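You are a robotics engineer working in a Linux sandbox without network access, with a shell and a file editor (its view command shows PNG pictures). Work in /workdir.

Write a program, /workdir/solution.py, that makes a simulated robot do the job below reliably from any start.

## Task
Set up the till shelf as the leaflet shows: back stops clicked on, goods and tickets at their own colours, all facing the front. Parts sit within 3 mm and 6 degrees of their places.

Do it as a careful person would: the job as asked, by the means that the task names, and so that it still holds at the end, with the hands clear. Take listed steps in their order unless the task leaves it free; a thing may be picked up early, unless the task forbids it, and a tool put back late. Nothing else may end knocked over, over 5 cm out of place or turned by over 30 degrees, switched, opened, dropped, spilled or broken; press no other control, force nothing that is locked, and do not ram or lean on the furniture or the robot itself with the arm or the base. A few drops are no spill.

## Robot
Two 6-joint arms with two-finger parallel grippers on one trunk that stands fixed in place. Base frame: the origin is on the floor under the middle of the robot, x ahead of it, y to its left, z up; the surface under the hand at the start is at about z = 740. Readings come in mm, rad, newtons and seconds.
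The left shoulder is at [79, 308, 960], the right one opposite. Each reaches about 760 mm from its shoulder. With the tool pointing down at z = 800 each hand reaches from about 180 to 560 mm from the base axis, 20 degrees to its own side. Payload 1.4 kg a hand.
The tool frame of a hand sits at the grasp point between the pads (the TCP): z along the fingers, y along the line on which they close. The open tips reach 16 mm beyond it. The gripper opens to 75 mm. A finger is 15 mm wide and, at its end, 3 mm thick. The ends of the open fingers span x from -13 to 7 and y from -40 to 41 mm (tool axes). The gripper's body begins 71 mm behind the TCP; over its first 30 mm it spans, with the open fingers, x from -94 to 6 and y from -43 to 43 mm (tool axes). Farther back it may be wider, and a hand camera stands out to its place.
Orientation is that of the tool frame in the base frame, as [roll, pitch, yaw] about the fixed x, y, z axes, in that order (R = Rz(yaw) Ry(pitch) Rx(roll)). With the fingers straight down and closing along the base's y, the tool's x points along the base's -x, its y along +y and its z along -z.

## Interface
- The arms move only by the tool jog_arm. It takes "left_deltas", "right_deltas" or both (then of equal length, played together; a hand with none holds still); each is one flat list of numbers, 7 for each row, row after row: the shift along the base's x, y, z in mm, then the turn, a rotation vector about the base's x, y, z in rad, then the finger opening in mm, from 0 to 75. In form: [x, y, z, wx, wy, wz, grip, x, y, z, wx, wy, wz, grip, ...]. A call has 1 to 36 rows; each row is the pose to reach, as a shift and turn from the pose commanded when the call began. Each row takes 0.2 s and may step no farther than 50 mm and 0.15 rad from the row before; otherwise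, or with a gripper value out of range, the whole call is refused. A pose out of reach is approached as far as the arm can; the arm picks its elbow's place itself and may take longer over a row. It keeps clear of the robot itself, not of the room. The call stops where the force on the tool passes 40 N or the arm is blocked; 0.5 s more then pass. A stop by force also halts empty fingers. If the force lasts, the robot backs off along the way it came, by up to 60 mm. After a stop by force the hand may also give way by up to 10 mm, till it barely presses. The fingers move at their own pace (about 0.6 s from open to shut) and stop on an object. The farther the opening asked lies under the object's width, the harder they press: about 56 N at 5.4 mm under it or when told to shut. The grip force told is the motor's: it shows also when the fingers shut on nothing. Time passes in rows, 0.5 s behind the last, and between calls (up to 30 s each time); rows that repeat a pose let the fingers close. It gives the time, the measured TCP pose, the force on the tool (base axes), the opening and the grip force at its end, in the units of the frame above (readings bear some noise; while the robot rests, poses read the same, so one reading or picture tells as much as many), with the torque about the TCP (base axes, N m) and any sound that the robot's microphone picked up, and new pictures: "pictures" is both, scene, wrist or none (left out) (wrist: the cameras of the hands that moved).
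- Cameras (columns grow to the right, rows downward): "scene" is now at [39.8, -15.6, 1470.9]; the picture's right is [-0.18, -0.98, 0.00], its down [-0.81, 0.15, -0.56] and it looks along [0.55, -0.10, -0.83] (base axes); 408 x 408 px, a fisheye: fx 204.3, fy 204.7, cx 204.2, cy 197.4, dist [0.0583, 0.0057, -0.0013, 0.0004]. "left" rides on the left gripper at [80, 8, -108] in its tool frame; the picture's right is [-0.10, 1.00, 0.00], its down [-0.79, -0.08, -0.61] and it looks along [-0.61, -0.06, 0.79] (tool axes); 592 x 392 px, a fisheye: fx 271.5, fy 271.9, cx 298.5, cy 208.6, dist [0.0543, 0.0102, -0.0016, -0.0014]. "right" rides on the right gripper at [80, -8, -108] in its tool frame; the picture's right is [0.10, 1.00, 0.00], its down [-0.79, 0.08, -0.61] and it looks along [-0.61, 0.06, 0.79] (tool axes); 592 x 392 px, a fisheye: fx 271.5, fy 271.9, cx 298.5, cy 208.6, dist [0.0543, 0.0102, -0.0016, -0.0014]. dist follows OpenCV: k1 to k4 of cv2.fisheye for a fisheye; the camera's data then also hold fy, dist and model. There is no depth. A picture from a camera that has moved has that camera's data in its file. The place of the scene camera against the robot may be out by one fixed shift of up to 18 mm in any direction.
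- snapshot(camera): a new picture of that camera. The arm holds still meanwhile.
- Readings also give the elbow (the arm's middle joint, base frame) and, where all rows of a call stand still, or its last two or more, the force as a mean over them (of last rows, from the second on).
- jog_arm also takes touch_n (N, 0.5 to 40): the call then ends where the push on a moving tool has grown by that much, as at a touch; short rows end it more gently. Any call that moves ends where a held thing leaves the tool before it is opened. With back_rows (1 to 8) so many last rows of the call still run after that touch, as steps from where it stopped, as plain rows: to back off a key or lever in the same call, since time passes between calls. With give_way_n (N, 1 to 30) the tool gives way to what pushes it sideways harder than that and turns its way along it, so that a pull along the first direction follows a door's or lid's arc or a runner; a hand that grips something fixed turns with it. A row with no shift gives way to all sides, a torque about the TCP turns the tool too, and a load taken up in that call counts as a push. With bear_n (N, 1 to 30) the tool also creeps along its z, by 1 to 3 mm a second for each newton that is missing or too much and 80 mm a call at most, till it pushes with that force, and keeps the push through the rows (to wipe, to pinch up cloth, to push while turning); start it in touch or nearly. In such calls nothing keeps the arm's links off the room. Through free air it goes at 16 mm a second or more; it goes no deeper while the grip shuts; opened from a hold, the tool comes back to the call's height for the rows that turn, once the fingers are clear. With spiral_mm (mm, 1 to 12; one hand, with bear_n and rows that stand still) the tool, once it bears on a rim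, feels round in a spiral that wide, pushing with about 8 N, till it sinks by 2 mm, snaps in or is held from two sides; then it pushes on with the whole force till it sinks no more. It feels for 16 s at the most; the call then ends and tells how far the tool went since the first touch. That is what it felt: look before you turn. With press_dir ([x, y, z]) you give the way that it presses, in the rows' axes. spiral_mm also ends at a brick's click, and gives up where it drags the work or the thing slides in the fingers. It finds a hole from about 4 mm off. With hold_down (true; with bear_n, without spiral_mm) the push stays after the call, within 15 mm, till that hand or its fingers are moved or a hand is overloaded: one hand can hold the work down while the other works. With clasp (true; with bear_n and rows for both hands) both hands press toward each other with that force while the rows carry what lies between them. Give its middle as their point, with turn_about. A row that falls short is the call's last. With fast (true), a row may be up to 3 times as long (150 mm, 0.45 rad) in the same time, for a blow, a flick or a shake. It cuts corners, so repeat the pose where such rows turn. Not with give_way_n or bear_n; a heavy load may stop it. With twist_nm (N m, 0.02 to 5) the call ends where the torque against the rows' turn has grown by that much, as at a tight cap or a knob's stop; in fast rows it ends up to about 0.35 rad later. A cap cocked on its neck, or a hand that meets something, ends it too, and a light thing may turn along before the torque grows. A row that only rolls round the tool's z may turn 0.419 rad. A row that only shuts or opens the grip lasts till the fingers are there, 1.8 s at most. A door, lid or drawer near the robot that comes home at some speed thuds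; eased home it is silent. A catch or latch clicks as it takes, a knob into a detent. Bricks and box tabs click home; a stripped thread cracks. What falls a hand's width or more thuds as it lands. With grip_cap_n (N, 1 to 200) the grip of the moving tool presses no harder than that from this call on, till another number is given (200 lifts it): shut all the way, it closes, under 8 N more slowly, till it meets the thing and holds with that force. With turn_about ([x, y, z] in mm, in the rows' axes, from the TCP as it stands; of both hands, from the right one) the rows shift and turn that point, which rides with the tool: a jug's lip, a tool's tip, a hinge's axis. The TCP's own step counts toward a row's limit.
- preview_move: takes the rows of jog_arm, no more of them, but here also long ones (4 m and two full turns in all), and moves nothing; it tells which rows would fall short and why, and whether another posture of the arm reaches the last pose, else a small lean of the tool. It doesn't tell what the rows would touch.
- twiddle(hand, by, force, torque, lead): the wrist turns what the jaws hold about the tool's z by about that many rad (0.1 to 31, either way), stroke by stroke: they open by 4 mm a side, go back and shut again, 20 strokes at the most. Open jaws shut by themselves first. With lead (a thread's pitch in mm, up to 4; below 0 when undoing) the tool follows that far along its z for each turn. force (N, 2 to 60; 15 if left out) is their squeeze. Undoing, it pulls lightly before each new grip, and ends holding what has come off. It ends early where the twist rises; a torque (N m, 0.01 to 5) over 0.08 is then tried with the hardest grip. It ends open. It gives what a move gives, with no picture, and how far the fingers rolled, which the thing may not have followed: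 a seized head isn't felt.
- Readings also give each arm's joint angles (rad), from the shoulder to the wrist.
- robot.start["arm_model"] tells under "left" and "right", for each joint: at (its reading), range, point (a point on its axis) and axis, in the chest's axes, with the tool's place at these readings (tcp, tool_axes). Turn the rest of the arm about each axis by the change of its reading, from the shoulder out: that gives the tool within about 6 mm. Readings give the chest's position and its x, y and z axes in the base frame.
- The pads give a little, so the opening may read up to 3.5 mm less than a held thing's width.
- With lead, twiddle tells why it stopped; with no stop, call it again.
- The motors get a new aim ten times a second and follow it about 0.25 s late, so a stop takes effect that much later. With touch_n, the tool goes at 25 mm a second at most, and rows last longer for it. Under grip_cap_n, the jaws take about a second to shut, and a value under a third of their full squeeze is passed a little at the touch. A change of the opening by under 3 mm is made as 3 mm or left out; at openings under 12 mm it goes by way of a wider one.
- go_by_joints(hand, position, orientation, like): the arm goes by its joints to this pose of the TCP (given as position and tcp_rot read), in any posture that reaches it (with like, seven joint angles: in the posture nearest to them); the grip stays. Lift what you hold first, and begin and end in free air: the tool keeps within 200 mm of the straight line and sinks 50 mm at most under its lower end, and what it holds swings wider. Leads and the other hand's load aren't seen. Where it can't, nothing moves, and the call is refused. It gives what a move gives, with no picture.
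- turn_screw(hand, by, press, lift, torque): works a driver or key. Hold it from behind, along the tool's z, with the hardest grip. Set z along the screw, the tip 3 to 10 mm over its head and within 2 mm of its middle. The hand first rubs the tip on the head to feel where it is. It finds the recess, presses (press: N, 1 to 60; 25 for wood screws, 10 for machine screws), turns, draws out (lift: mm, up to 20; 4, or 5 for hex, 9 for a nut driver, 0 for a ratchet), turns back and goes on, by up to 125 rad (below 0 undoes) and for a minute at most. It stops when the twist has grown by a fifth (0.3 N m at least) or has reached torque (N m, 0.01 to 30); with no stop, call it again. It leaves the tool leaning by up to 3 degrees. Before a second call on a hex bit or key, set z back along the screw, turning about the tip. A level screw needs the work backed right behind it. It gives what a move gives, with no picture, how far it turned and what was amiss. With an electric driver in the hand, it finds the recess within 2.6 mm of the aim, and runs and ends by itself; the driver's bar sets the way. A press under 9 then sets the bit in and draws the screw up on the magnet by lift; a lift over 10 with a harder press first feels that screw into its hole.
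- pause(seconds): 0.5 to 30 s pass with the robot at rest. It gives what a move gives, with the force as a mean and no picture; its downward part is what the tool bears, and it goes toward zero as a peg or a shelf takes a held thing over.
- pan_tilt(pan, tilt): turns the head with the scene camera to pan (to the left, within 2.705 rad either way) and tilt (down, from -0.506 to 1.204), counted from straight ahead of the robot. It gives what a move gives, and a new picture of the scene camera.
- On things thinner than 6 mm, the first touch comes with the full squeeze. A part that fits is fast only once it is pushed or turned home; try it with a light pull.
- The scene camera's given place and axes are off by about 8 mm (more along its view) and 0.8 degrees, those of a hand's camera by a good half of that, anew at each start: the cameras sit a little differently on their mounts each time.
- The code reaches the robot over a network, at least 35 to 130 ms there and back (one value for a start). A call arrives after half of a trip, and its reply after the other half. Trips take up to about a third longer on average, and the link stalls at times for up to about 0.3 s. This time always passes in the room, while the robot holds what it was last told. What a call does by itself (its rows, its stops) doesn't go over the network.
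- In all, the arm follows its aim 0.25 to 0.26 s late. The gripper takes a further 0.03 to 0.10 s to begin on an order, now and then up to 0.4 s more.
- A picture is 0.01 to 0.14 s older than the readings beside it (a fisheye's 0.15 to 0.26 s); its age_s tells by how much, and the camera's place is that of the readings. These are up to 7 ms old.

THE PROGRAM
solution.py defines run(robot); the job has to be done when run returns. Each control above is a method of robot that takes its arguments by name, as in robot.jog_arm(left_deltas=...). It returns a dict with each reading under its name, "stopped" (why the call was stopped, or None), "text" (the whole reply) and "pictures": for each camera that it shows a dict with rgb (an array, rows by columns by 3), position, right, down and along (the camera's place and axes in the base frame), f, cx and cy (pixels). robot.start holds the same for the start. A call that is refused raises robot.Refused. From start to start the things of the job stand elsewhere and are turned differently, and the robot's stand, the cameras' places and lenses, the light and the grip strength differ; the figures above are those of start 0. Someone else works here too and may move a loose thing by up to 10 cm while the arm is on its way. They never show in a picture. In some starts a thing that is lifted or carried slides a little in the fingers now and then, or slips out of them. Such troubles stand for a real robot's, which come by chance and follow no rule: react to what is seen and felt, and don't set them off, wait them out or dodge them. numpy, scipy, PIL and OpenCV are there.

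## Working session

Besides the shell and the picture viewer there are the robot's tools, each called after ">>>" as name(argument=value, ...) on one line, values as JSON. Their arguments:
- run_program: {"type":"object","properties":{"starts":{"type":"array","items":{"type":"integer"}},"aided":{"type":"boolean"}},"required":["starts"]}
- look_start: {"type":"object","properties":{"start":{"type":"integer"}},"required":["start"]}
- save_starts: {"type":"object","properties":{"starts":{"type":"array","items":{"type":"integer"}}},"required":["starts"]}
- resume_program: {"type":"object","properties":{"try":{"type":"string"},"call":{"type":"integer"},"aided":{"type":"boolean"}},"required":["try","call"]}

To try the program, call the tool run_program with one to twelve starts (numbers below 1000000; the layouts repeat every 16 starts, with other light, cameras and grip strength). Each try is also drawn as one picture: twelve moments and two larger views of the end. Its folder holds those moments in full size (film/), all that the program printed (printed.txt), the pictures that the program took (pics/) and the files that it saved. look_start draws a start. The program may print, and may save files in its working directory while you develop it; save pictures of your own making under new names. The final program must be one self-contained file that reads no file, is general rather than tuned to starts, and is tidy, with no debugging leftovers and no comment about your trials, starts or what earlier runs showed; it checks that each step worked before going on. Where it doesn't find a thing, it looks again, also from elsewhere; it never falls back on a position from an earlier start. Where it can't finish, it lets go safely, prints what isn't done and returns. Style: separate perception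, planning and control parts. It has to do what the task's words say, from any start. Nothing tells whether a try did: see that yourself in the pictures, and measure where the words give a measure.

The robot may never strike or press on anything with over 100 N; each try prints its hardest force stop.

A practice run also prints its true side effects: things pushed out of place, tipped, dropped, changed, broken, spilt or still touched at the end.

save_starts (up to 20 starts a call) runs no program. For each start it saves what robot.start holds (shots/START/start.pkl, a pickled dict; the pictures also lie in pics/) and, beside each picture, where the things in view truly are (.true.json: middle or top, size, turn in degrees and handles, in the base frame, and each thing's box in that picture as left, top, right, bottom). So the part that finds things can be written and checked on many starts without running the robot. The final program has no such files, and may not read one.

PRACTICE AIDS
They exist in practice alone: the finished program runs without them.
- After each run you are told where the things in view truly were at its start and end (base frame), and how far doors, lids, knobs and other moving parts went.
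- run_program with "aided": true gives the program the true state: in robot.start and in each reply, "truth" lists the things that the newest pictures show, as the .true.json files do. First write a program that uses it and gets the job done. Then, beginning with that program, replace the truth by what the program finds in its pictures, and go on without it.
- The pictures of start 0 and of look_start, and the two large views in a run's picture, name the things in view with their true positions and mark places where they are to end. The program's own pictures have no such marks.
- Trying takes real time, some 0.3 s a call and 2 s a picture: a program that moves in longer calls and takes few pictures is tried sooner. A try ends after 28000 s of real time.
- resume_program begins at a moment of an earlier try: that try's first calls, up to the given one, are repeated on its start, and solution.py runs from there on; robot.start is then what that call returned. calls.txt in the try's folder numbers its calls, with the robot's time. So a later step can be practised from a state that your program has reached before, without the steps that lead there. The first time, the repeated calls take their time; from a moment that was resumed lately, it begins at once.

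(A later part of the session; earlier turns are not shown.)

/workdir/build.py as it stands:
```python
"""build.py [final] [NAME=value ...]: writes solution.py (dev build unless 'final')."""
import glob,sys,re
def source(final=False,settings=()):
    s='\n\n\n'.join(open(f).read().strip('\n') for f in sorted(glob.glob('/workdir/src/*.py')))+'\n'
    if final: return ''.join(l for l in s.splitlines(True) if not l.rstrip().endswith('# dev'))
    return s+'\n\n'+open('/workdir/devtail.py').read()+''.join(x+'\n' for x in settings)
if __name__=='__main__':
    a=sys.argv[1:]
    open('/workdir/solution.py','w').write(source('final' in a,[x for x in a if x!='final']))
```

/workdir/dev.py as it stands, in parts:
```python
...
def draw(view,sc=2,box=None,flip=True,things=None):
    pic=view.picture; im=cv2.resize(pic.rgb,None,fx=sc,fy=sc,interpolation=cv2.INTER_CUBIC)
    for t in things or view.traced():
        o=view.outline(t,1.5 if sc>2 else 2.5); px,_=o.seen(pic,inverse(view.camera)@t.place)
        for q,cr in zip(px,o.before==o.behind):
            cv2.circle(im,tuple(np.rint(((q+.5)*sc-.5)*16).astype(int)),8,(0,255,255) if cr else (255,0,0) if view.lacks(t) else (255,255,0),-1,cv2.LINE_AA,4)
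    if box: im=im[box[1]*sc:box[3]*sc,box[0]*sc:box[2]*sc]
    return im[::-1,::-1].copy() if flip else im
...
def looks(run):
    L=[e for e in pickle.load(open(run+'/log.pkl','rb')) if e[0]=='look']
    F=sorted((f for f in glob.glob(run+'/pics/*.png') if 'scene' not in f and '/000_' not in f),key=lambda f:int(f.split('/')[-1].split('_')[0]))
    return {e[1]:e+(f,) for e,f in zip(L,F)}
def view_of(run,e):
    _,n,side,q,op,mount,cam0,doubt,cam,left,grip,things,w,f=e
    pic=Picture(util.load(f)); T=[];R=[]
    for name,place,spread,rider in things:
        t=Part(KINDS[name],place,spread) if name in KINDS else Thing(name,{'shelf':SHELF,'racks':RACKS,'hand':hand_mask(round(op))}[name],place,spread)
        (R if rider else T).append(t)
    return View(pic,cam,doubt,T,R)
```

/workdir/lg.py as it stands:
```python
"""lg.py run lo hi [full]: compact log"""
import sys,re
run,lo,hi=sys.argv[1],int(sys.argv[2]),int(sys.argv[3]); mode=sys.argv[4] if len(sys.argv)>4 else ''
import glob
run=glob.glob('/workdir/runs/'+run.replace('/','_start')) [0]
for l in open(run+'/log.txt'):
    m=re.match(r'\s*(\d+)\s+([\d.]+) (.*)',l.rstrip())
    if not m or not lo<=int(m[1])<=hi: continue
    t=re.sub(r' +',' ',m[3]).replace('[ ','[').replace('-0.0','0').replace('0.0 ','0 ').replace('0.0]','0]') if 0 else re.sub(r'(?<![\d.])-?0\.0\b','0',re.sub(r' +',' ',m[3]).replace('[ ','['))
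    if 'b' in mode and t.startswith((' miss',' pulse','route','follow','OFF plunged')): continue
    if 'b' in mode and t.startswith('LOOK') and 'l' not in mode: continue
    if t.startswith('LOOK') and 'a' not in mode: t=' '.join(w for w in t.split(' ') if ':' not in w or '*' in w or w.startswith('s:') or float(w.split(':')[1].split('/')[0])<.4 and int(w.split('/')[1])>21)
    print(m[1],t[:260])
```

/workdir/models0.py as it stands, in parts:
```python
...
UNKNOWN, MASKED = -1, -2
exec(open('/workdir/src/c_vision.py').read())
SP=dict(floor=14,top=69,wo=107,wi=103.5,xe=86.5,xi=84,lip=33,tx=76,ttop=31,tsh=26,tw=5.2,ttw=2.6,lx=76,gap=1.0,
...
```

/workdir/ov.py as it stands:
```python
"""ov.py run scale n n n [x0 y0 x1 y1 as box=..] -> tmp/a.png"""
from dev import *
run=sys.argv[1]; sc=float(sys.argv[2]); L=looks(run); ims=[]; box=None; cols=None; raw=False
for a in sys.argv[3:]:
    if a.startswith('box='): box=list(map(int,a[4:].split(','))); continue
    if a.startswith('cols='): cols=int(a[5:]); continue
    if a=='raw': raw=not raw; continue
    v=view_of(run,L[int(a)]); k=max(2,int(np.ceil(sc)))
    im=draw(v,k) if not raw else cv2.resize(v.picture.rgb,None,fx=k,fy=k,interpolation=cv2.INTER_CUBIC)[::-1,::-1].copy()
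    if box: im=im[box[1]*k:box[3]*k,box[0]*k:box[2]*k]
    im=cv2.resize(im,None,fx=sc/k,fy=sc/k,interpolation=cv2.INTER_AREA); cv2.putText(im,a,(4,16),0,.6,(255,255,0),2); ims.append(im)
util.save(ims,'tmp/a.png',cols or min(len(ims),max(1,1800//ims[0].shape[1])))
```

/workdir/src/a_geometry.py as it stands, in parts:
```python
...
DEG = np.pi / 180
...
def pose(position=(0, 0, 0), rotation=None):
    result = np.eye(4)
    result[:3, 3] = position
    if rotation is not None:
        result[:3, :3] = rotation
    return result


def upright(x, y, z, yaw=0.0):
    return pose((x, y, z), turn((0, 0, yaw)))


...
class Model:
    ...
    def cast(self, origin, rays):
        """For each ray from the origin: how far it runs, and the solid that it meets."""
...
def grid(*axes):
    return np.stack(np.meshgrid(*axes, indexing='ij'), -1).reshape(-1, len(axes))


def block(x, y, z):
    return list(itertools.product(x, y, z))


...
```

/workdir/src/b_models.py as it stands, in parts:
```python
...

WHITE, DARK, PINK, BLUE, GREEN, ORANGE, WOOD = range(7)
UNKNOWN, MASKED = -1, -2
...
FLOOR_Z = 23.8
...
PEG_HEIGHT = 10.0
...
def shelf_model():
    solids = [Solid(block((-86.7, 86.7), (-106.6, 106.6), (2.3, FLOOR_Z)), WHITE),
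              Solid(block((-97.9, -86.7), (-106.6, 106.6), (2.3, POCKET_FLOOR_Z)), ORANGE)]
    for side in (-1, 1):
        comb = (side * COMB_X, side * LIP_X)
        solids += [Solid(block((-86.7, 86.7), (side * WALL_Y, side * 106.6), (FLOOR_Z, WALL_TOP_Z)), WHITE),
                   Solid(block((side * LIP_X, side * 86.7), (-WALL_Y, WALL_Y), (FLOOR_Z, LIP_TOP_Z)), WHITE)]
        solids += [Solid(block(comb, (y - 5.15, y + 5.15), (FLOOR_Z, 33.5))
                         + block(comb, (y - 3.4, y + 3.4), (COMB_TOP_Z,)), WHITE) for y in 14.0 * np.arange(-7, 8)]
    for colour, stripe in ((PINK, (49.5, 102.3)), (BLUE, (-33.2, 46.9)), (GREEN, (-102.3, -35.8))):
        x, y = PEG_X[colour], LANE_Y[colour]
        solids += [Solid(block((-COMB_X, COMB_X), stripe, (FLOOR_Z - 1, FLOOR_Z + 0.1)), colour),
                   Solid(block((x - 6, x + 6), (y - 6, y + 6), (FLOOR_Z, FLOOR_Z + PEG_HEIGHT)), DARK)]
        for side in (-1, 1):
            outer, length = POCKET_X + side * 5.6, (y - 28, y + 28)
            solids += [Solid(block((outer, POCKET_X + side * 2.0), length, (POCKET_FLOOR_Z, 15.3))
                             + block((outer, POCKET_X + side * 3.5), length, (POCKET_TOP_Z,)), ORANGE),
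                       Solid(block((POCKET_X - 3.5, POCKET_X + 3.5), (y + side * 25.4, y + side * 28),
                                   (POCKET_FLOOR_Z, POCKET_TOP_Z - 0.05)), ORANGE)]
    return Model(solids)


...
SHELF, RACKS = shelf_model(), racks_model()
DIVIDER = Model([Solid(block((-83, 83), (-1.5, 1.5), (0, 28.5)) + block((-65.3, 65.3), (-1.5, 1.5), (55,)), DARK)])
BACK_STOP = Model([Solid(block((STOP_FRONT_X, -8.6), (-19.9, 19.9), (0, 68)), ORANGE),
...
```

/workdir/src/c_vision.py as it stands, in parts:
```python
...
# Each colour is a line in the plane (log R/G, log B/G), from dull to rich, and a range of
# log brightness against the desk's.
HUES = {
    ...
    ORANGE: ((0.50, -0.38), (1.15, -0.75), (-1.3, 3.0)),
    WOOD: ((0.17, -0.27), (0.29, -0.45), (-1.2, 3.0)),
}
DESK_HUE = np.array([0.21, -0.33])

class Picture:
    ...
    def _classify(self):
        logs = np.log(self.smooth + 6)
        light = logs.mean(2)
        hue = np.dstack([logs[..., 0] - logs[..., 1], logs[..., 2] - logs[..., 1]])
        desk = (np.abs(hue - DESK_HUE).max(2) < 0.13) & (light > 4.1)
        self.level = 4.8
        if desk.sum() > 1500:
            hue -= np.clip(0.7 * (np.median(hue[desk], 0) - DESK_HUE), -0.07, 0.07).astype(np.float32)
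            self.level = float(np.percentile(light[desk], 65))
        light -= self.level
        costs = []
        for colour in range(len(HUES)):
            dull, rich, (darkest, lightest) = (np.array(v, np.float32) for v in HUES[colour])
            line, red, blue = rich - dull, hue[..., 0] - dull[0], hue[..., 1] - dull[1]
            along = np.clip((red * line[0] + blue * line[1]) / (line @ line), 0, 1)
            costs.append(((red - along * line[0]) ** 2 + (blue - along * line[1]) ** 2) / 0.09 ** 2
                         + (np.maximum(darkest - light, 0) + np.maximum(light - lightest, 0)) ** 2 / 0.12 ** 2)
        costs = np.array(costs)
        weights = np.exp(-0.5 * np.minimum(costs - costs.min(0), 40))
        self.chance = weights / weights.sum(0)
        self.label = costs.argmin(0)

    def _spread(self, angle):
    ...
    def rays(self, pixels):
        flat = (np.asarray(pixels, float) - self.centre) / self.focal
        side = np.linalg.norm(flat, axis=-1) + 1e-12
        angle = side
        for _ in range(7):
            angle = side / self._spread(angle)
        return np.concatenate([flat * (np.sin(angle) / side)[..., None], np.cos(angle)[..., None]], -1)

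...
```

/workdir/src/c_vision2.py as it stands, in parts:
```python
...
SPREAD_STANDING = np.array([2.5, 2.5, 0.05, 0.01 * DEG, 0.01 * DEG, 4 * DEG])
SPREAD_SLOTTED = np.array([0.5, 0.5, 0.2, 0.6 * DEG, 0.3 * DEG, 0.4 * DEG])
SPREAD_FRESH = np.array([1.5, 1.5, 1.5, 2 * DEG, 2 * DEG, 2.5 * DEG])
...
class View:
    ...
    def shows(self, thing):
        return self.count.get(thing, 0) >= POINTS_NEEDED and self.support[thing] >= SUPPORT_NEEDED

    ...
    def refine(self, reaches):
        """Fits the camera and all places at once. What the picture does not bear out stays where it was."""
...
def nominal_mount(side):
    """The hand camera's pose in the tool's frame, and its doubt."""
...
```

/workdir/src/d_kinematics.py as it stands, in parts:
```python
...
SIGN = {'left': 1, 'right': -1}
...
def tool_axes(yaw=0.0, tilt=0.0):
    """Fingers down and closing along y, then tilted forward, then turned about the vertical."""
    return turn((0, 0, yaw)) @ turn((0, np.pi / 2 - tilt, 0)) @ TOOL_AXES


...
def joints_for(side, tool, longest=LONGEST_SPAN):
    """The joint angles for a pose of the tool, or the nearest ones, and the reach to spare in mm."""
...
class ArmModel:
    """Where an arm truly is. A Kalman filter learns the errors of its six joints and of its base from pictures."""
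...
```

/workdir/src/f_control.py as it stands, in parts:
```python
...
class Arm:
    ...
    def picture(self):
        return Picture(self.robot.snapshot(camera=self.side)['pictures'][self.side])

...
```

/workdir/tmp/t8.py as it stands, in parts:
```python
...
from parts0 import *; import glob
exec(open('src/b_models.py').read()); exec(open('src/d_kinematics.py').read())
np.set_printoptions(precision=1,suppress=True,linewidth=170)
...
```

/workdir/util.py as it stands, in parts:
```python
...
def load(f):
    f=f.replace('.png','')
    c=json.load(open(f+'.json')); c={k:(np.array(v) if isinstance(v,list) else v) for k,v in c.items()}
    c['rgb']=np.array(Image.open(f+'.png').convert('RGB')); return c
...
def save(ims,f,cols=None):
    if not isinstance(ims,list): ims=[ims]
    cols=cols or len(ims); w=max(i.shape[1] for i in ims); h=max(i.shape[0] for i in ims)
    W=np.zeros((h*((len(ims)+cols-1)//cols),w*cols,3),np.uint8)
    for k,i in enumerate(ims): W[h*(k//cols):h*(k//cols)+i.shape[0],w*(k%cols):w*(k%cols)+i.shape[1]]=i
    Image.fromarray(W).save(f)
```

View /workdir/start0/pics/000_scene.png

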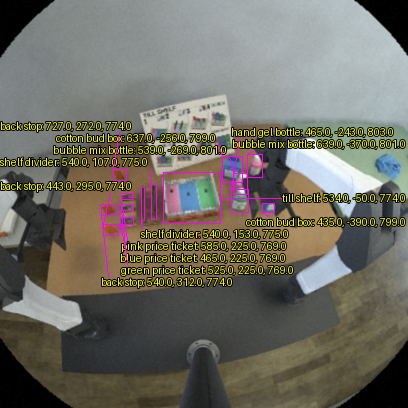

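```bash
cd /workdir; cat tmp/t14.py; ls runs | tail -30; ls runs/013_start0 | head; python lg.py 013/0 0 400 b | head -70
```

```text
import sys; sys.path.insert(0,'/workdir')
from dev import *
LAY=pickle.load(open('tmp/layouts.pkl','rb'))
SH={s:(534,-50) for s in range(16)}; SH.update({s:(534,-100) for s in (1,4,14)}); SH.update({s:(484,300) for s in (5,6,10,15)})
KN={'hand gel bottle':GOODS_KINDS[GREEN],'bubble mix bottle':GOODS_KINDS[PINK],'cotton bud box':GOODS_KINDS[BLUE],'back stop':STOP_KIND,'shelf divider':DIVIDER_KIND,**{COLOUR_NAMES[c]+' price ticket':k for c,k in TICKET_KINDS.items()}}
for s in (map(int,sys.argv[1:]) if sys.argv[1:] else range(16)):
    t0=time.time(); sh=upright(SH[s][0]+6,SH[s][1],740); goals=leaflet(sh)
    parts=[Part(KN[t['name']],upright(*t['centre'][:2],t['foot_top_z'][0],(t['yaw']+90)*DEG),None) for t in LAY[s] if t['name'] in KN]
    things=[Thing('shelf',SHELF,sh),Thing('racks',RACKS,sh)]+parts
    arms=[ArmModel(x,nominal_mount(x)[0]) for x in SIGN]; fav=None; out=[]; q={a:PARKED[a.side] for a in arms}
    for g in goals:
        while g.part is None:
            tr=cheapest(plan_transfer(arms,things,p,g,fav) for p in parts if p.kind is g.kind and p not in [o.part for o in goals])
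            if tr is None: out.append('NONE:'+g.name); break
            a=tr.arm; z=tr.grasp[:3,2]; txt='%s%s%.0f/%.0f'%('>' if tr.goal is not g else '',a.side[0].upper(),np.arccos(-z[2])/DEG,tr.cost)
            if fav and fav is not a:
                if plan_route(fav,Room(things,fav),q[fav],PARKED[fav.side],hand_balls(60)) is None: txt+='!park'
                q[fav]=PARKED[fav.side]
            fav=a
            if plan_route(a,Room(things,a),q[a],a.reach(tr.standoff)[0],hand_balls(g.kind.opening)) is None: txt+='!go'
            rest=[t for t in things if t is not tr.part]
            if plan_route(a,Room(rest,a),a.reach(shifted(tr.part.place@tr.grasp,LIFT*UP))[0],a.reach(tr.goal.at(tr.goal.hover)@tr.grasp)[0],loaded_balls(g.kind,inverse(tr.grasp))) is None: txt+='!carry'
            tr.part.place=tr.goal.place; tr.goal.part=tr.part
            q[a]=a.reach(way_out(a,Room(things,a),tr.goal.place@tr.grasp,g.kind.release)[1])[0]; out.append(txt)
    print(s,' '.join(out),'%.0fs'%(time.time()-t0),flush=True)
006_start0
007_start0
008_start0
008_start1
008_start2
008_start3
008_start4
008_start5
008_start6
008_start7
009_start10
009_start11
009_start12
009_start13
009_start14
009_start15
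009_start8
009_start9
010_start0
011_start0
011_start1
011_start5
012_start0
013_start0
013_start1
013_start5
014_start0
015_start0
016_start0
017_start0
calls.txt
film
film.png
log.pkl
log.txt
pics
printed.txt
solution.py
5 survey [525.9 -38.9] -0.7 [('divider', 528, 118), ('divider', 528, 164), ('blue ticket', 454, 237), ('green ticket', 514, 236), ('pink ticket', 574, 236), ('green bottle', 446, -224), ('green bottle', 522, -358), ('pink bottle', 621, -351), ('pink bottle', 524
5 PLAN divider [528.0 118.0 748.0] yaw -1 -> right divider [526.0 -74.0] left tilt 40 yaw 0 cost 6.9
7 PLAN divider [528.0 118.0 748.0] yaw -1 -> right divider [526.0 -74.0] left tilt 40 yaw 0 cost 7.2
9 PLAN divider [528.0 118.0 748.0] yaw -1 -> right divider [526.0 -74.0] left tilt 40 yaw 0 cost 7.3
11 grip 0 -> 2.0 N 56.3 None
44 OFF seen right divider [0.5 1.4 12.3] [-1.0 0 0]
45 OFF lowered right divider [0.1 -0.7 3.2] [-0.5 0 0]
47 OFF seated right divider [0.3 0.3 0.9] [-0.5 0.2 0]
48 grip 18.0 -> 18.0 N 0 None
50 OFF left right divider [0.1 0.3 0.8] [-0.2 -0.4 0]
50 PLAN divider [528.0 163.0 748.0] yaw 0 -> left divider [526.0 10.0] left tilt 25 yaw 0 cost 3.8
52 PLAN divider [528.0 164.0 748.0] yaw -0 -> left divider [526.0 10.0] left tilt 25 yaw 0 cost 3.8
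55 grip 0 -> 2.2 N 55.5 None
67 OFF seen left divider [-0.2 0.1 13.2] [0.7 1.2 -0.2]
68 OFF lowered left divider [0.9 -1.1 0.8] [-0.1 0.1 0.1]
70 OFF seated left divider [0.6 -0.2 0.1] [0 0.2 0.2]
71 grip 18.0 -> 18.1 N 0.1 None
73 OFF left left divider [0.6 -0.4 0.1] [-0.3 0.1 0]
73 PLAN back stop [530.0 323.0 740.0] yaw 8 -> desk [370.0 120.0] left tilt 20 yaw 0 cost 78.4
75 PLAN back stop [530.0 323.0 740.0] yaw 9 -> desk [370.0 120.0] left tilt 20 yaw 0 cost 78.4
78 grip 0 -> 38.9 N 56.0 None
85 OFF seen desk [0.9 0.2 -0.1] [0.3 0.6 0]
87 OFF seated desk [0.7 0.2 0.3] [0.4 0.6 0.1]
88 grip 44.0 -> 43.9 N 0 None
90 OFF left desk [1.1 0.2 0.1] [0 -0.3 0.6]
90 PLAN back stop [371.0 120.0 740.0] yaw -0 -> back stop of the green lane [541.0 -109.0] right tilt 20 yaw 0 cost 22.4
93 PLAN back stop [371.0 119.0 740.0] yaw -1 -> back stop of the green lane [541.0 -109.0] right tilt 25 yaw 0 cost 16.2
95 PLAN back stop [371.0 120.0 740.0] yaw -0 -> back stop of the green lane [541.0 -109.0] right tilt 25 yaw 0 cost 16.2
98 grip 0 -> 38.8 N 56.0 None
112 OFF seen back stop of the green lane [-0.1 -0.1 4.5] [-0.3 -0.4 0.7]
113 OFF lowered back stop of the green lane [0.3 0.4 2.5] [-0.3 -0.2 0.5]
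114 OFF pressed 10 back stop of the green lane [-0.1 0.8 2.1] [-0.3 -0.2 0.6]
115 OFF pressed 16 back stop of the green lane [0 0.8 1.3] [-0.3 -0.3 0.6]
116 OFF pressed 22 back stop of the green lane [-0.7 0.1 0.9] [-0.2 -0.5 0.6]
117 !! stopped in row 9 (right hand): the arm was blocked; the commanded pose is now the measured one ["right joints allow a turn about the tool's z of: [1.745, -2.443]", 'stops so far: 1', 'stopped in row 9 (right hand): the arm was blocked; the commanded pose is
117 Traceback (most recent call last):
```

```bash
cd /workdir; sed -n 108,122p runs/013_start0/calls.txt | cut -c1-300; cat runs/013_start0/printed.txt | cut -c1-300 | tail -20; grep -n '!!' runs/013_start*/log.txt | cut -c1-700; python lg.py 013/5 0 400 b | grep -i 'press\|seated\|left back' 
```

```text
108 158.0 s snapshot
109 159.5 s jog_arm
110 159.6 s snapshot
111 161.3 s jog_arm
112 161.4 s snapshot
113 162.9 s jog_arm
114 164.8 s jog_arm
115 167.1 s jog_arm
116 169.5 s jog_arm
117 171.7 s jog_arm
^^^^^^^^^^^^^^^^^
  File "solution.py", line 1554, in put
    self.seat(arm, goal)
    ~~~~~~~~~^^^^^^^^^^^
  File "solution.py", line 1539, in seat
    clicked = arm.press(force)
  File "solution.py", line 1341, in press
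    self._send(aims[:-1] + [self.joints + SAG + leads[-1]])
    ~~~~~~~~~~^^^^^^^^^^^^^^^^^^^^^^^^^^^^^^^^^^^^^^^^^^^^^
  File "solution.py", line 1235, in _send
    raise Setback(f'the {self.side} arm was stopped: {reply["stopped"]}')
<run_path>.Setback: the right arm was stopped: stopped in row 9 (right hand): the arm was blocked; the commanded pose is now the measured one

wall 303 s, sim 172 s, calls 117
runs/013_start0/log.txt:198: 117  171.7 !! stopped in row 9 (right hand): the arm was blocked; the commanded pose is now the measured one ["right joints allow a turn about the tool's z of: [1.745, -2.443]", 'stops so far: 1', 'stopped in row 9 (right hand): the arm was blocked; the commanded pose is now the measured one']
21 OFF seated right divider [0.2 0.1 0.9] [-0.3 0.1 0.1]
40 OFF seated left divider [-0.1 -0.3 -0.5] [-0.6 0.1 0.1]
61 OFF pressed 10 back stop of the green lane [0.8 -0.9 1.7] [-0.4 0.1 -0.2]
62 OFF pressed 16 back stop of the green lane [0.8 -1.5 1.8] [-0.4 0.1 -0.2]
63 OFF pressed 22 back stop of the green lane [0.4 -1.2 0.5] [-0.5 0.2 -0.1]
64 OFF pressed 28 back stop of the green lane [0.1 -1.1 0.4] [-0.5 0.3 -0.1]
65 OFF seated back stop of the green lane [0.2 -0.2 0.2] [-0.5 -0.2 -0.3]
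68 OFF left back stop of the green lane [0.2 0.2 0.4] [0.1 -0.5 0.2]
82 OFF seated desk [-0.6 1.1 0.6] [0.5 -0.1 5.7]
106 OFF pressed 10 back stop of the blue lane [0.6 -1.3 1.2] [-0.3 0 0.2]
107 OFF pressed 16 back stop of the blue lane [0.6 -1.8 1.1] [-0.3 -0.1 0.1]
108 OFF pressed 22 back stop of the blue lane [0.4 -2.0 0.2] [-0.3 0 -0.1]
109 OFF pressed 28 back stop of the blue lane [0 -2.3 0.1] [-0.3 0.1 -0.2]
110 OFF seated back stop of the blue lane [0.5 -0.2 0.2] [-0.3 -0.7 0]
113 OFF left back stop of the blue lane [0.7 -0.2 -0.3] [-0.2 -0.7 -0.1]
```

```bash
cd /workdir; python - <<'E'
import pickle
d=pickle.load(open('shots/0/start.pkl','rb'))
for k,v in d.items():
    if k not in('pictures','arm_model'): print(k,repr(v)[:200])
E
cat shots/0/pics/000_scene.true.json | python -c "
import json,sys
d=json.load(sys.stdin)
for t in (d if isinstance(d,list) else d.get('things',d)): print(str(t)[:330])" | head -30
```

```text
stopped None
text 'time_s: 0.0\nleft_position: [290.9, 415.0, 960.3]\nleft_tcp_rot: [3.133, -0.027, -3.131]\nleft_contact_force: [-0.2, -0.9, -0.5]\nleft_wrist_torque: [-0.03, 0.01, 0.0]\nleft_opening: 75.0\nleft_gripp
time_s 0.0
left_position [290.9, 415.0, 960.3]
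left_tcp_rot [3.133, -0.027, -3.131]
left_contact_force [-0.2, -0.9, -0.5]
left_wrist_torque [-0.03, 0.01, 0.0]
left_opening 75.0
left_gripper_force 0.1
left_joint angles [-0.389, 0.12, 0.0, 1.782, 1.26, 1.588, -0.377]
left_elbow [108.0, 320.0, 1222.0]
right_position [301.4, -254.0, 963.4]
right_tcp_rot [3.133, -0.002, -3.133]
right_contact_force [-0.2, 0.3, 1.6]
right_wrist_torque [-0.01, -0.02, -0.01]
right_opening 75.0
right_gripper_force 0.1
right_joint angles [0.157, 0.068, 0.0, 1.822, 1.251, 1.562, 0.147]
right_elbow [96.9, -293.9, 1223.0]
chest position [-0.0, 0.0, 959.9]
chest axes [[1.0, -0.0004, 0.0], [0.0004, 1.0, 0.0], [0.0, 0.0, 1.0]]
head pan, tilt [-0.18, 0.974]
{'name': 'shelf divider', 'centre': [540.0, 153.0, 775.0], 'size': [3.0, 166.0, 55.0], 'yaw': -90.0, 'tilt': 0, 'foot_top_z': [748.0, 803.0], 'box': [141, 187, 144, 220]}
{'name': 'shelf divider', 'centre': [540.0, 107.0, 775.0], 'size': [3.0, 166.0, 55.0], 'yaw': -90.0, 'tilt': 0, 'foot_top_z': [748.0, 803.0], 'box': [151, 184, 156, 219]}
{'name': 'bubble mix bottle', 'centre': [539.0, -269.0, 801.0], 'size': [50.0, 50.0, 122.0], 'yaw': -85.0, 'tilt': 0, 'foot_top_z': [740.0, 862.0], 'box': [233, 173, 247, 194]}
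{'name': 'bubble mix bottle', 'centre': [639.0, -370.0, 801.0], 'size': [50.0, 50.0, 122.0], 'yaw': -102.0, 'tilt': 0, 'foot_top_z': [740.0, 862.0], 'box': [247, 154, 262, 177]}
{'name': 'pink price ticket', 'centre': [585.0, 225.0, 769.0], 'size': [48.0, 3.0, 42.0], 'yaw': -90.0, 'tilt': 0, 'foot_top_z': [748.0, 790.0], 'box': [121, 193, 133, 199]}
{'name': 'cotton bud box', 'centre': [637.0, -256.0, 799.0], 'size': [77.0, 36.0, 118.0], 'yaw': -115.0, 'tilt': 0, 'foot_top_z': [740.0, 858.0], 'box': [222, 156, 242, 182]}
{'name': 'cotton bud box', 'centre': [435.0, -390.0, 799.0], 'size': [77.0, 36.0, 118.0], 'yaw': -98.0, 'tilt': 0, 'foot_top_z': [740.0, 858.0], 'box': [262, 203, 274, 212]}
{'name': 'blue price ticket', 'centre': [465.0, 225.0, 769.0], 'size': [48.0, 3.0, 42.0], 'yaw': -90.0, 'tilt': 0, 'foot_top_z': [748.0, 790.0], 'box': [120, 217, 133, 224]}
{'name': 'hand gel bottle', 'centre': [465.0, -243.0, 803.0], 'size': [63.0, 38.0, 126.0], 'yaw': -109.0, 'tilt': 0, 'foot_top_z': [740.0, 866.0], 'box': [231, 189, 248, 212]}
{'name': 'hand gel bottle', 'centre': [540.0, -378.0, 803.0], 'size': [63.0, 38.0, 126.0], 'yaw': -106.0, 'tilt': 0, 'foot_top_z': [740.0, 866.0]}
{'name': 'green price ticket', 'centre': [525.0, 225.0, 769.0], 'size': [48.0, 3.0, 42.0], 'yaw': -90.0, 'tilt': 0, 'foot_top_z': [748.0, 790.0], 'box': [121, 204, 133, 210]}
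{'name': 'back stop', 'centre': [443.0, 295.0, 774.0], 'size': [40.0, 23.0, 68.0], 'yaw': -82.0, 'tilt': 0, 'foot_top_z': [740.0, 808.0], 'box': [103, 224, 118, 235]}
{'name': 'back stop', 'centre': [540.0, 312.0, 774.0], 'size': [40.0, 23.0, 68.0], 'yaw': -81.0, 'tilt': 0, 'foot_top_z': [740.0, 808.0], 'box': [101, 204, 116, 215]}
{'name': 'back stop', 'centre': [727.0, 272.0, 774.0], 'size': [40.0, 23.0, 68.0], 'yaw': -95.0, 'tilt': 0, 'foot_top_z': [740.0, 808.0], 'box': [113, 169, 126, 180]}
{'name': 'till shelf', 'centre': [534.0, -50.0, 774.0], 'size': [214.0, 185.0, 69.0], 'yaw': -90.0, 'tilt': 0, 'foot_top_z': [740.0, 809.0], 'box': [163, 172, 220, 223]}
```

```bash
cd /workdir; cat > tmp/t27.py <<'E'
import sys; sys.path.insert(0,'/workdir')
from dev import *
for run in ['runs/013_start0','runs/013_start1','runs/013_start5','runs/011_start1']:
    L=looks(run); acc={}
    for n in list(L)[:14:2]:
        v=view_of(run,L[n]); pic=v.picture
        px=grid(np.arange(10,582,2.),np.arange(10,382,2.)); ok=pic.shows(px); px=px[ok]
        d,own,sol,col=cast([(t.model,t.place) for t in v.things],v.camera,pic.rays(px))
        M=np.full((196,296),-9); ij=(px/2).astype(int); M[ij[:,1],ij[:,0]]=own*20+col+2
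        er=cv2.erode(M.astype(np.float32),np.ones((3,3)))==cv2.dilate(M.astype(np.float32),np.ones((3,3)))
        good=er[ij[:,1],ij[:,0]]
        logs=np.log(pic.smooth+6); light=logs.mean(2); hue=np.dstack([logs[...,0]-logs[...,1],logs[...,2]-logs[...,1]])
        desk=(np.abs(hue-DESK_HUE).max(2)<0.13)&(light>4.1); hue-=np.clip(0.7*(np.median(hue[desk],0)-DESK_HUE),-.07,.07); light=light-pic.level
        for i,t in enumerate(v.things):
            for c in (DARK,WHITE):
                m=good&(own==i)&(col==c)
                if t.name in('divider','shelf') and m.sum(): p=px[m].astype(int); acc.setdefault((t.name,c),[]).append(np.c_[hue[p[:,1],p[:,0]],light[p[:,1],p[:,0]]])
    for k,a in acc.items():
        a=np.vstack(a); print(run[5:],k,len(a),' '.join(str(np.rint(np.percentile(a[:,j],[5,25,50,75,95])*100).astype(int)) for j in range(3)))
E
python tmp/t27.py; python lg.py 013/1 0 20 a | cut -c1-220; python ov.py runs/013_start1 1.5 raw 9 raw 9
```

```text
013_start0 ('shelf', 1) 851 [-32 -23 -12   1  32] [-17  -2  10  19  24] [-102  -86  -72  -46  -24]
013_start0 ('shelf', 0) 42806 [-23 -12  -3   4  18] [-11  -4   0   4   8] [-30   2  21  37  55]
013_start0 ('divider', 1) 8199 [-29 -19 -11  -3   5] [-3  4 17 23 28] [-84 -62 -50 -17   3]
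013_start1 ('shelf', 1) 466 [-42 -26 -13  -4  36] [-21  -1  11  21  30] [-134 -118  -89  -64  -38]
013_start1 ('shelf', 0) 21097 [-29 -13   0  12  21] [-19 -10  -2   6  12] [-48 -25 -11  -2  30]
013_start1 ('divider', 1) 3302 [-33  -4   2   4   7] [-20  -3  -1   1   6] [-127 -107  -99  -72  -31]
013_start5 ('shelf', 1) 679 [-33 -20  -6   6  41] [-18   2   8  19  28] [-125 -100  -73  -48  -36]
013_start5 ('shelf', 0) 36573 [-29 -12  -1  14  24] [-8 -3  0  6 10] [-38  -7   9  19  51]
013_start5 ('divider', 1) 9009 [-30 -24 -16   3  12] [-3  5 21 29 32] [-105  -84  -72  -65  -29]
5 survey [548.1 -91.3] -0.6 [('divider', 550, 66), ('divider', 550, 112), ('blue ticket', 476, 184), ('green ticket', 536, 184), ('pink ticket', 596, 183), ('green bottle', 547, -406), ('green bottle', 414, -268), ('pink
5 PLAN divider [550.0 66.0 748.0] yaw -1 -> right divider [548.0 -126.0] right tilt 40 yaw 0 cost 7.1
5 route right [[438, -138, 965]]
6 follow r 16 rows, short [0 4 1 -3 -19 -2] [1 1 -1 -1 1 -1] mm [1.9 -2.8 -2.0] open 75.1
7 LOOK r tool [9.2 8.2 -0.4] [-0.7 0.8 1.5] s:0.76/569 d:0.32/22 d:0.61/18 bt:0.59/22 gt:0.47/21 gb:0.67/21 pb:0.81/79 pb:0.85/53 bb:0.90/58 bs:0.83/35
7 PLAN divider [550.0 66.0 748.0] yaw -1 -> right divider [548.0 -126.0] right tilt 35 yaw 0 cost 6.2
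7 route right [[500, 66, 853]]
8 follow r 9 rows, short [0 4 -2 -6 -6 5] [1 1 -1 -1 -1 1] mm [1.7 0.3 -0.9] open 26.2
9 LOOK r tool [4.1 -5.6 -3.0] [-1.2 0 -0.1] s:0.68/506 d*:0.62/54 d:0.62/52 bt:0.78/68 gt:0.57/68 pt:0.74/61 pb:0.68/34 bb:0.97/123 bs:0.41/37 bs:1.00/15
9 PLAN divider [550.0 66.0 748.0] yaw -1 -> right divider [548.0 -126.0] right tilt 35 yaw 0 cost 6.0
10 follow r 5 rows, short [-2 -1 11 -9 -2 -2] [-1 1 -1 -1 1 -1] mm [0.2 -1.7 -2.1] open 26.2
10  miss [0.1 -0.8 -1.1 -0.1 0 0]
11  pulse [0 0 8 -5 -7 0] -> [2 0 6 -6 -11 1]
11  miss [-0.1 -0.4 -0.7 0.1 0.1 0.1]
12 grip 0 -> 2.0 N 53.1 None
13 follow r 3 rows, short [0 -16 4 -2 -3 1] [0 -1 -1 1 0 0] mm [1.4 0.9 7.9] open 2.0
13 route right [[467, 22, 901], [522, -126, 847]]
14 follow r 12 rows, short [-2 -10 9 -7 -4 -5] [-1 -1 1 -1 1 -1] mm [0.4 -1.7 2.7] open 2.0
15 LOOK r tool [-1.9 2.4 1.8] [0.3 -0.2 0] grip [0.6 0.1 0] [0.1 0 -0.3] s:0.79/796 d:0.82/31 pt:0.77/13 pb:0.52/129 pb:0.74/55 bb:0.92/98 bs:0.37/19 bs:0.15/13 d*:0.95/59
15  miss [10.3 -2.9 -3.3 -0.5 -0.5 0.6]
16  pulse [0 26 0 -26 -18 -16] -> [2 31 1 -29 -22 -18]
16  miss [0.1 -0.4 0.4 0.9 -0.2 0]
17 LOOK r tool [0.4 -0.6 0.3] [0 0 0] grip [0 -0.2 0] [-0.1 0.1 -0.2] s:0.76/711 d:0.89/33 pb:0.58/145 pb:0.81/57 bb:0.96/79 bs:0.34/21 bs:0.17/12 d*:1.00/47
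17  miss [-0.2 0.7 0.3 0.9 -0.2 0.4]
18  pulse [0 18 0 0 0 0] -> [-1 20 0 -7 0 1]
18 OFF plunged right divider [0 -0.8 13.2] [-1.4 0.9 -0.2]
19 LOOK r tool [0.2 0.1 0.5] [0 -0.1 0] grip [0.3 -0.2 0] [0 -0.1 -0.1] s:0.76/720 d:0.96/31 pb:0.56/144 pb:0.81/49 bb:0.92/55 bs:0.06/18 bs:0.09/11 d*:0.80/52
19 OFF seen right divider [0.6 -0.8 13.8] [-1.4 0.7 -0.3]
20 follow r 4 rows, short [-1 2 4 -5 6 -2] [-1 1 1 -1 1 0] mm [-0.8 0.2 -2.0] open 2.0
20 OFF lowered right divider [1.0 -0.4 1.6] [-0.2 -0.2 -0.2]Traceback (most recent call last):
  File "/workdir/tmp/t27.py", line 4, in <module>
    L=looks(run); acc={}
  File "/workdir/dev.py", line 16, in looks
    L=[e for e in pickle.load(open(run+'/log.pkl','rb')) if e[0]=='look']
                                                            ~^^^
KeyError: 0
```

```bash
cd /workdir; python - <<'E'
from dev import *
ims=[]
for run,n in (('runs/013_start0',9),('runs/013_start1',9),('runs/013_start5',9),('runs/013_start0',50),('runs/013_start1',27),('runs/013_start5',43)):
    L=looks(run); n=min(L,key=lambda k:abs(k-n)); v=view_of(run,L[n]); ims.append(v.picture.rgb[::-1,::-1].copy())
util.save(ims,'tmp/a.png',3)
E
```

```text
(no output)
```

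View /workdir/tmp/a.png

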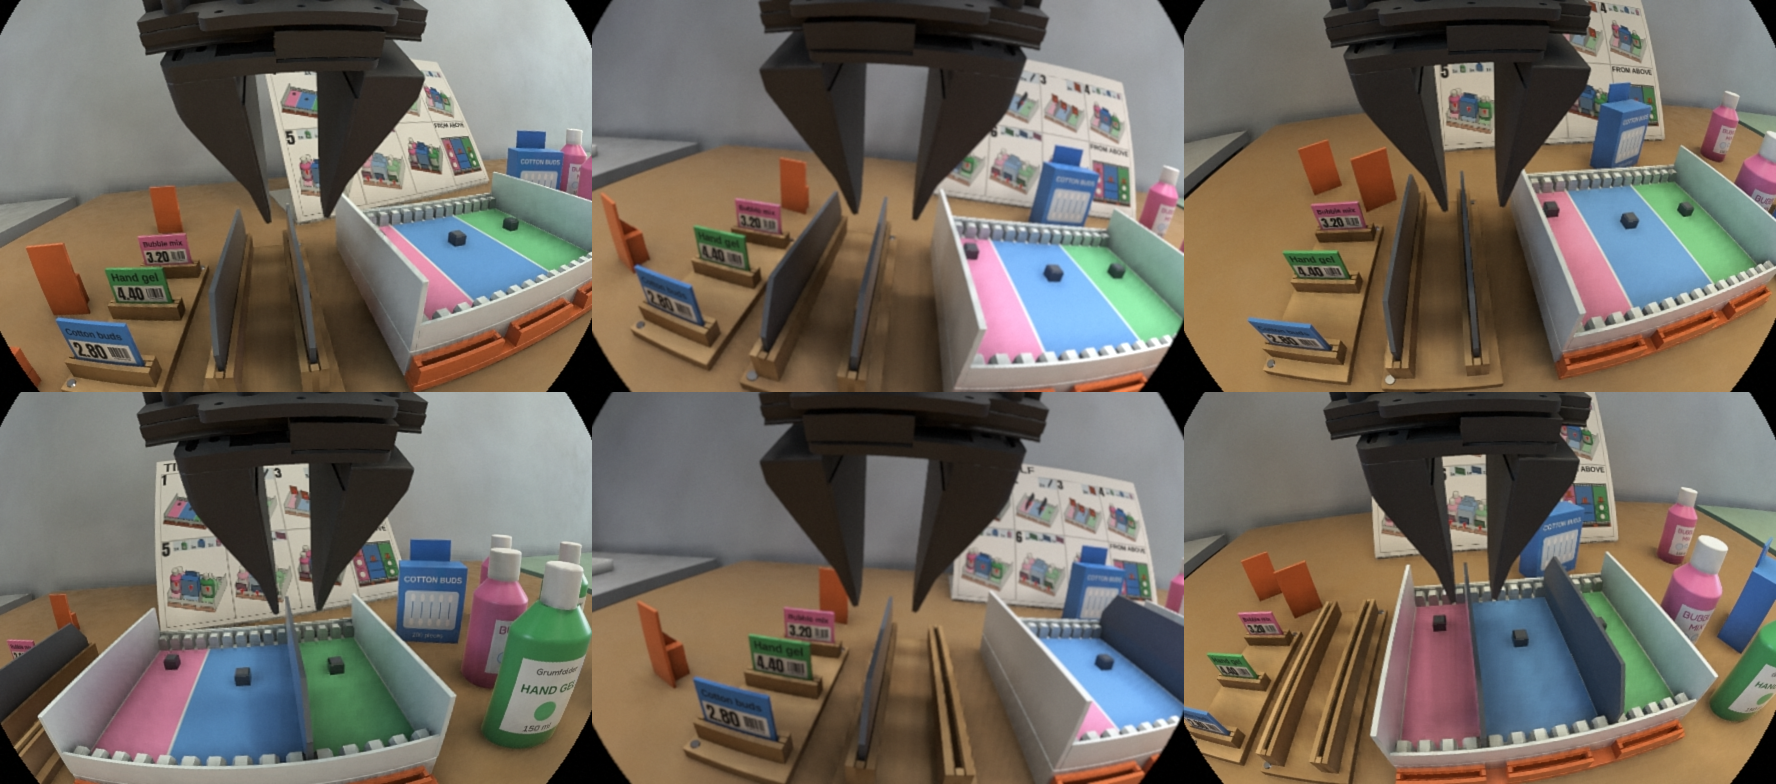

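```bash
cd /workdir; python - <<'E'
import re
def sub(f,a,b,n=1):
    s=open(f).read(); assert s.count(a)>=1,(f,a); open(f,'w').write(s.replace(a,b) if n==0 else s.replace(a,b,n))
sub('src/b_models.py','WHITE, DARK, PINK, BLUE, GREEN, ORANGE, WOOD = range(7)','WHITE, DARK, PINK, BLUE, GREEN, ORANGE, WOOD, SLATE = range(8)')
sub('src/b_models.py','block((-65.3, 65.3), (-1.5, 1.5), (55,)), DARK)])','block((-65.3, 65.3), (-1.5, 1.5), (55,)), SLATE)])')
sub('src/b_models.py','(FLOOR_Z, FLOOR_Z + PEG_HEIGHT)), DARK)]','(FLOOR_Z, FLOOR_Z + PEG_HEIGHT)), SLATE)]')
sub('src/c_vision.py',"# log brightness against the desk's.","# log brightness against the desk's. Slate takes on the tint of its surroundings and overlaps the others.")
sub('src/c_vision.py',"    WOOD: ((0.17, -0.27), (0.29, -0.45), (-1.2, 3.0)),\n","    WOOD: ((0.17, -0.27), (0.29, -0.45), (-1.2, 3.0)),\n    SLATE: ((0.05, -0.04), (-0.28, 0.28), (-4.0, -0.1)),\n")
sub('src/c_vision.py',"""        weights = np.exp(-0.5 * np.minimum(costs - costs.min(0), 40))
        self.chance = weights / weights.sum(0)
        self.label = costs.argmin(0)
""","""        weights = np.exp(-0.5 * np.clip(costs - costs[:SLATE].min(0), 0, 40))
        self.chance = weights / weights[:SLATE].sum(0)
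        self.chance[SLATE] = weights[SLATE]
""")
sub('src/c_vision2.py','SPREAD_SLOTTED = np.array([0.5, 0.5, 0.2, 0.6 * DEG, 0.3 * DEG, 0.4 * DEG])','SPREAD_SLOTTED = np.array([0.6, 0.6, 0.2, 1.0 * DEG, 0.6 * DEG, 0.5 * DEG])')
E
grep -n "\.label" src/*.py; rm -f runs/011_start1/log.pkl; cat > tmp/t28.py <<'E'
import sys; sys.path.insert(0,'/workdir')
from dev import *
for run in sys.argv[1:]:
    L=looks(run); out=[]
    for n in list(L)[:22]:
        v=view_of(run,L[n]); v.refine((3,2,1.5))
        out.append('%d:'%n+','.join('%.2f/%d'%(v.support[t],v.count[t]) for t in v.count if t.name in('divider',) and v.count[t]>15))
    print(run,' '.join(out))
E
python tmp/t28.py runs/013_start0 runs/013_start1 runs/013_start5; python tmp/t14.py 14
```

```text
runs/013_start0 7:0.90/46,0.90/20 9:0.81/48,0.41/55 14:0.92/26,0.97/65 21:0.92/26,0.85/65 28:0.91/23,0.88/46 35:1.00/25,0.99/65 42:1.00/24,0.76/65 44:0.96/23,0.88/41 47:1.00/21,0.84/42 50:0.82/46,0.85/30 52:0.26/55,0.73/66 58:0.82/80,0.99/43 63:0.56/79,0.71/56 65:0.54/77,0.95/62 67:0.50/81,0.60/58 70:0.35/81,0.61/47 73:0.83/65,0.82/57 75: 81:0.22/24 83:0.29/18 85: 87:
runs/013_start1 7:0.32/22,0.61/18 9:0.92/53,0.45/56 15:0.92/31,0.89/57 17:0.93/33,0.95/47 19:0.86/32,0.73/55 22:0.95/26,0.63/40 25:0.76/53,0.89/35 27:0.52/55,0.00/47
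runs/013_start5 7:0.22/27,0.51/32 9:0.92/106,0.91/59 14:0.43/26,0.99/39 16:0.52/25,0.99/40 18:0.61/24,0.88/41 21:0.91/22,0.88/32 24:0.91/55,0.55/34 26:0.25/74,0.96/72 31:0.65/97,0.98/39 35:0.64/100,0.94/38 37:0.55/84,0.85/40 40:0.42/100,0.66/31 43:0.71/76,0.80/58 45: 51:0.50/77,0.80/45 55:0.57/104,0.86/58 57:0.60/106,0.87/58 59:0.59/104,0.92/58 65:0.67/98,0.84/58 68:0.53/91,0.75/59 70: 76:
14 R35/6 R45/11 >L20/78 R20/22 >L20/78 R25/22 L45/34 R25/14 R20/5 R35/5 NONE:front blue box R20/5 R50/13 L38/26 L43/29 L38/20 11s
```

```bash
cd /workdir; cat > tmp/t29.py <<'E'
import sys; sys.path.insert(0,'/workdir')
from dev import *
ims=[]
for run,n in (('runs/013_start1',27),('runs/013_start0',52),('runs/013_start5',26)):
    v=view_of(run,looks(run)[n]); v.refine((3,2,1.5)); im=draw(v,5); raw=cv2.resize(v.picture.rgb,None,fx=5,fy=5,interpolation=cv2.INTER_CUBIC)[::-1,::-1]
    ims+= [im[900:1900,1200:1600].copy(),raw[900:1900,1200:1600].copy()]
util.save([cv2.resize(i,None,fx=.7,fy=.7,interpolation=cv2.INTER_AREA) for i in ims],'tmp/a.png',6)
E
python tmp/t29.py
```

```text
(no output)
```

View /workdir/tmp/a.png

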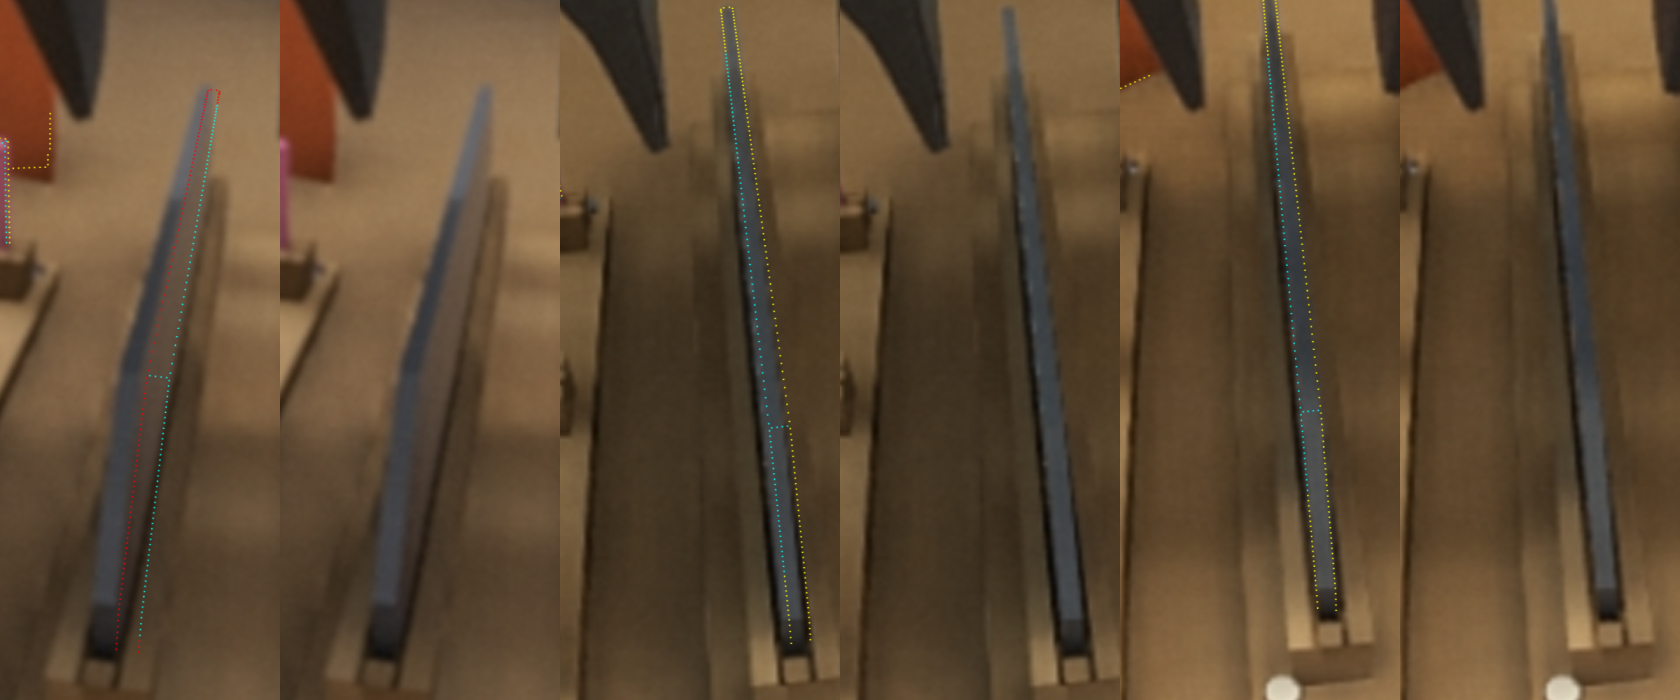

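```bash
cd /workdir; cat > tmp/t30.py <<'E'
import sys; sys.path.insert(0,'/workdir')
from dev import *
LAY=pickle.load(open('tmp/layouts.pkl','rb'))
SH={s:(534,-50) for s in range(16)}; SH.update({s:(534,-100) for s in (1,4,14)}); SH.update({s:(484,300) for s in (5,6,10,15)})
ab={'hand gel bottle':'G','bubble mix bottle':'P','cotton bud box':'B','back stop':'S'}
for s in range(16):
    print(s,SH[s],' '.join('%s(%d,%d,%d)'%(ab[t['name']],*t['centre'][:2],t['yaw']+90) for t in sorted(LAY[s],key=lambda t:t['name']) if t['name'] in ab), [ (t['centre'][0]-SH[s][0],t['centre'][1]-SH[s][1]) for t in LAY[s] if t['name']=='shelf divider'] if s in(0,1,5) else '')
arms=[ArmModel(x,nominal_mount(x)[0]) for x in SIGN]; k=GOODS_KINDS[BLUE]; P=upright(685,-215,740,-35*DEG)
for tilt in range(40,91,10):
    g=pose(k.hold,tool_axes(0,tilt*DEG))@pose(-k.pad); j,sp=joints_for('right',P@g); print(tilt,np.round(j,2).tolist(),round(sp))
E
python tmp/t30.py
```

```text
0 (534, -50) S(443,295,8) S(540,312,9) S(727,272,-5) P(539,-269,5) P(639,-370,-12) B(637,-256,-25) B(435,-390,-8) G(465,-243,-19) G(540,-378,-16) [(6.0, 203.0), (6.0, 157.0)]
1 (534, -100) S(363,213,30) S(516,283,-16) S(689,176,-15) P(561,-310,5) P(690,-368,4) B(716,-191,1) B(440,-405,31) G(404,-278,-24) G(536,-414,7) [(6.0, 203.0), (6.0, 157.0)]
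2 (534, -50) S(416,265,-26) S(470,326,21) S(527,330,-1) P(561,-270,2) P(697,-371,25) B(657,-275,-7) B(440,-351,37) G(442,-249,15) G(553,-380,12) 
3 (534, -50) S(468,316,9) S(413,235,-17) S(553,365,22) P(544,-267,-2) P(699,-362,-6) B(646,-242,2) B(441,-332,-13) G(437,-227,10) G(568,-348,-23) 
4 (534, -100) S(378,145,8) S(526,270,-28) S(652,191,-21) P(541,-256,-15) P(613,-427,1) B(668,-320,-7) B(407,-390,-24) G(424,-277,27) G(541,-445,-12) 
5 (484, 300) S(332,690,-25) S(605,558,34) S(647,643,31) P(490,143,-10) P(667,-4,-3) B(655,231,24) B(481,22,21) G(305,195,26) G(401,116,-13) [(6.0, 203.0), (6.0, 157.0)]
6 (484, 300) S(354,675,17) S(604,584,3) S(567,706,-8) P(490,137,4) P(680,10,10) B(593,100,10) B(296,85,-11) G(387,107,-6) G(524,35,-6) 
7 (534, -50) S(403,289,-24) S(528,320,16) S(619,328,-20) P(535,-234,17) P(663,-373,-16) B(602,-255,1) B(442,-386,30) G(445,-230,2) G(532,-363,20) 
8 (534, -50) S(363,250,-31) S(412,185,31) S(712,273,14) P(533,-247,2) P(638,-394,-8) B(652,-228,12) B(341,-299,15) G(461,-219,-12) G(552,-341,-10) 
9 (534, -50) S(474,364,-22) S(524,324,13) S(723,198,6) P(562,-242,-16) P(747,-284,-10) B(709,-181,1) B(405,-376,21) G(431,-244,10) G(538,-337,19) 
10 (484, 300) S(301,661,-32) S(352,654,2) S(634,689,-2) P(509,84,-16) P(620,-3,19) B(589,131,-3) B(409,113,22) G(324,158,-36) G(490,0,17) 
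11 (534, -50) S(365,272,-1) S(518,313,12) S(653,254,-34) P(538,-263,21) P(668,-326,-6) B(650,-231,19) B(451,-370,39) G(454,-224,19) G(567,-385,0) 
12 (534, -50) S(358,299,-9) S(520,322,15) S(722,224,23) P(553,-204,-9) P(639,-338,24) B(662,-245,-16) B(445,-355,23) G(454,-237,-15) G(560,-389,1) 
13 (534, -50) S(430,353,-2) S(486,303,4) S(672,178,-3) P(558,-218,-27) P(638,-377,-11) B(666,-246,-5) B(443,-359,10) G(454,-223,10) G(537,-302,10) 
14 (534, -100) S(441,268,29) S(505,255,18) S(625,241,-39) P(566,-305,-15) P(703,-393,-13) B(685,-215,-35) B(385,-402,5) G(431,-265,-38) G(548,-446,-28) 
15 (484, 300) S(291,552,-1) S(347,645,33) S(557,642,-8) P(492,131,-3) P(630,-12,-14) B(574,87,-39) B(320,84,-9) G(403,117,-23) G(513,-35,-30) 
40 [0.21, 1.15, 0.66, 0.81, -0.49, 0.68] -38
50 [0.24, 1.18, 0.66, 0.63, -0.61, 0.63] -7
60 [0.27, 1.09, 0.96, 0.26, -0.73, 0.55] 21
70 [0.3, 1.05, 1.19, -0.13, -0.84, 0.42] 46
80 [0.32, 1.08, 1.33, -0.55, -0.91, 0.23] 63
90 [0.34, 1.18, 1.36, -0.97, -0.95, 0.0] 68
```

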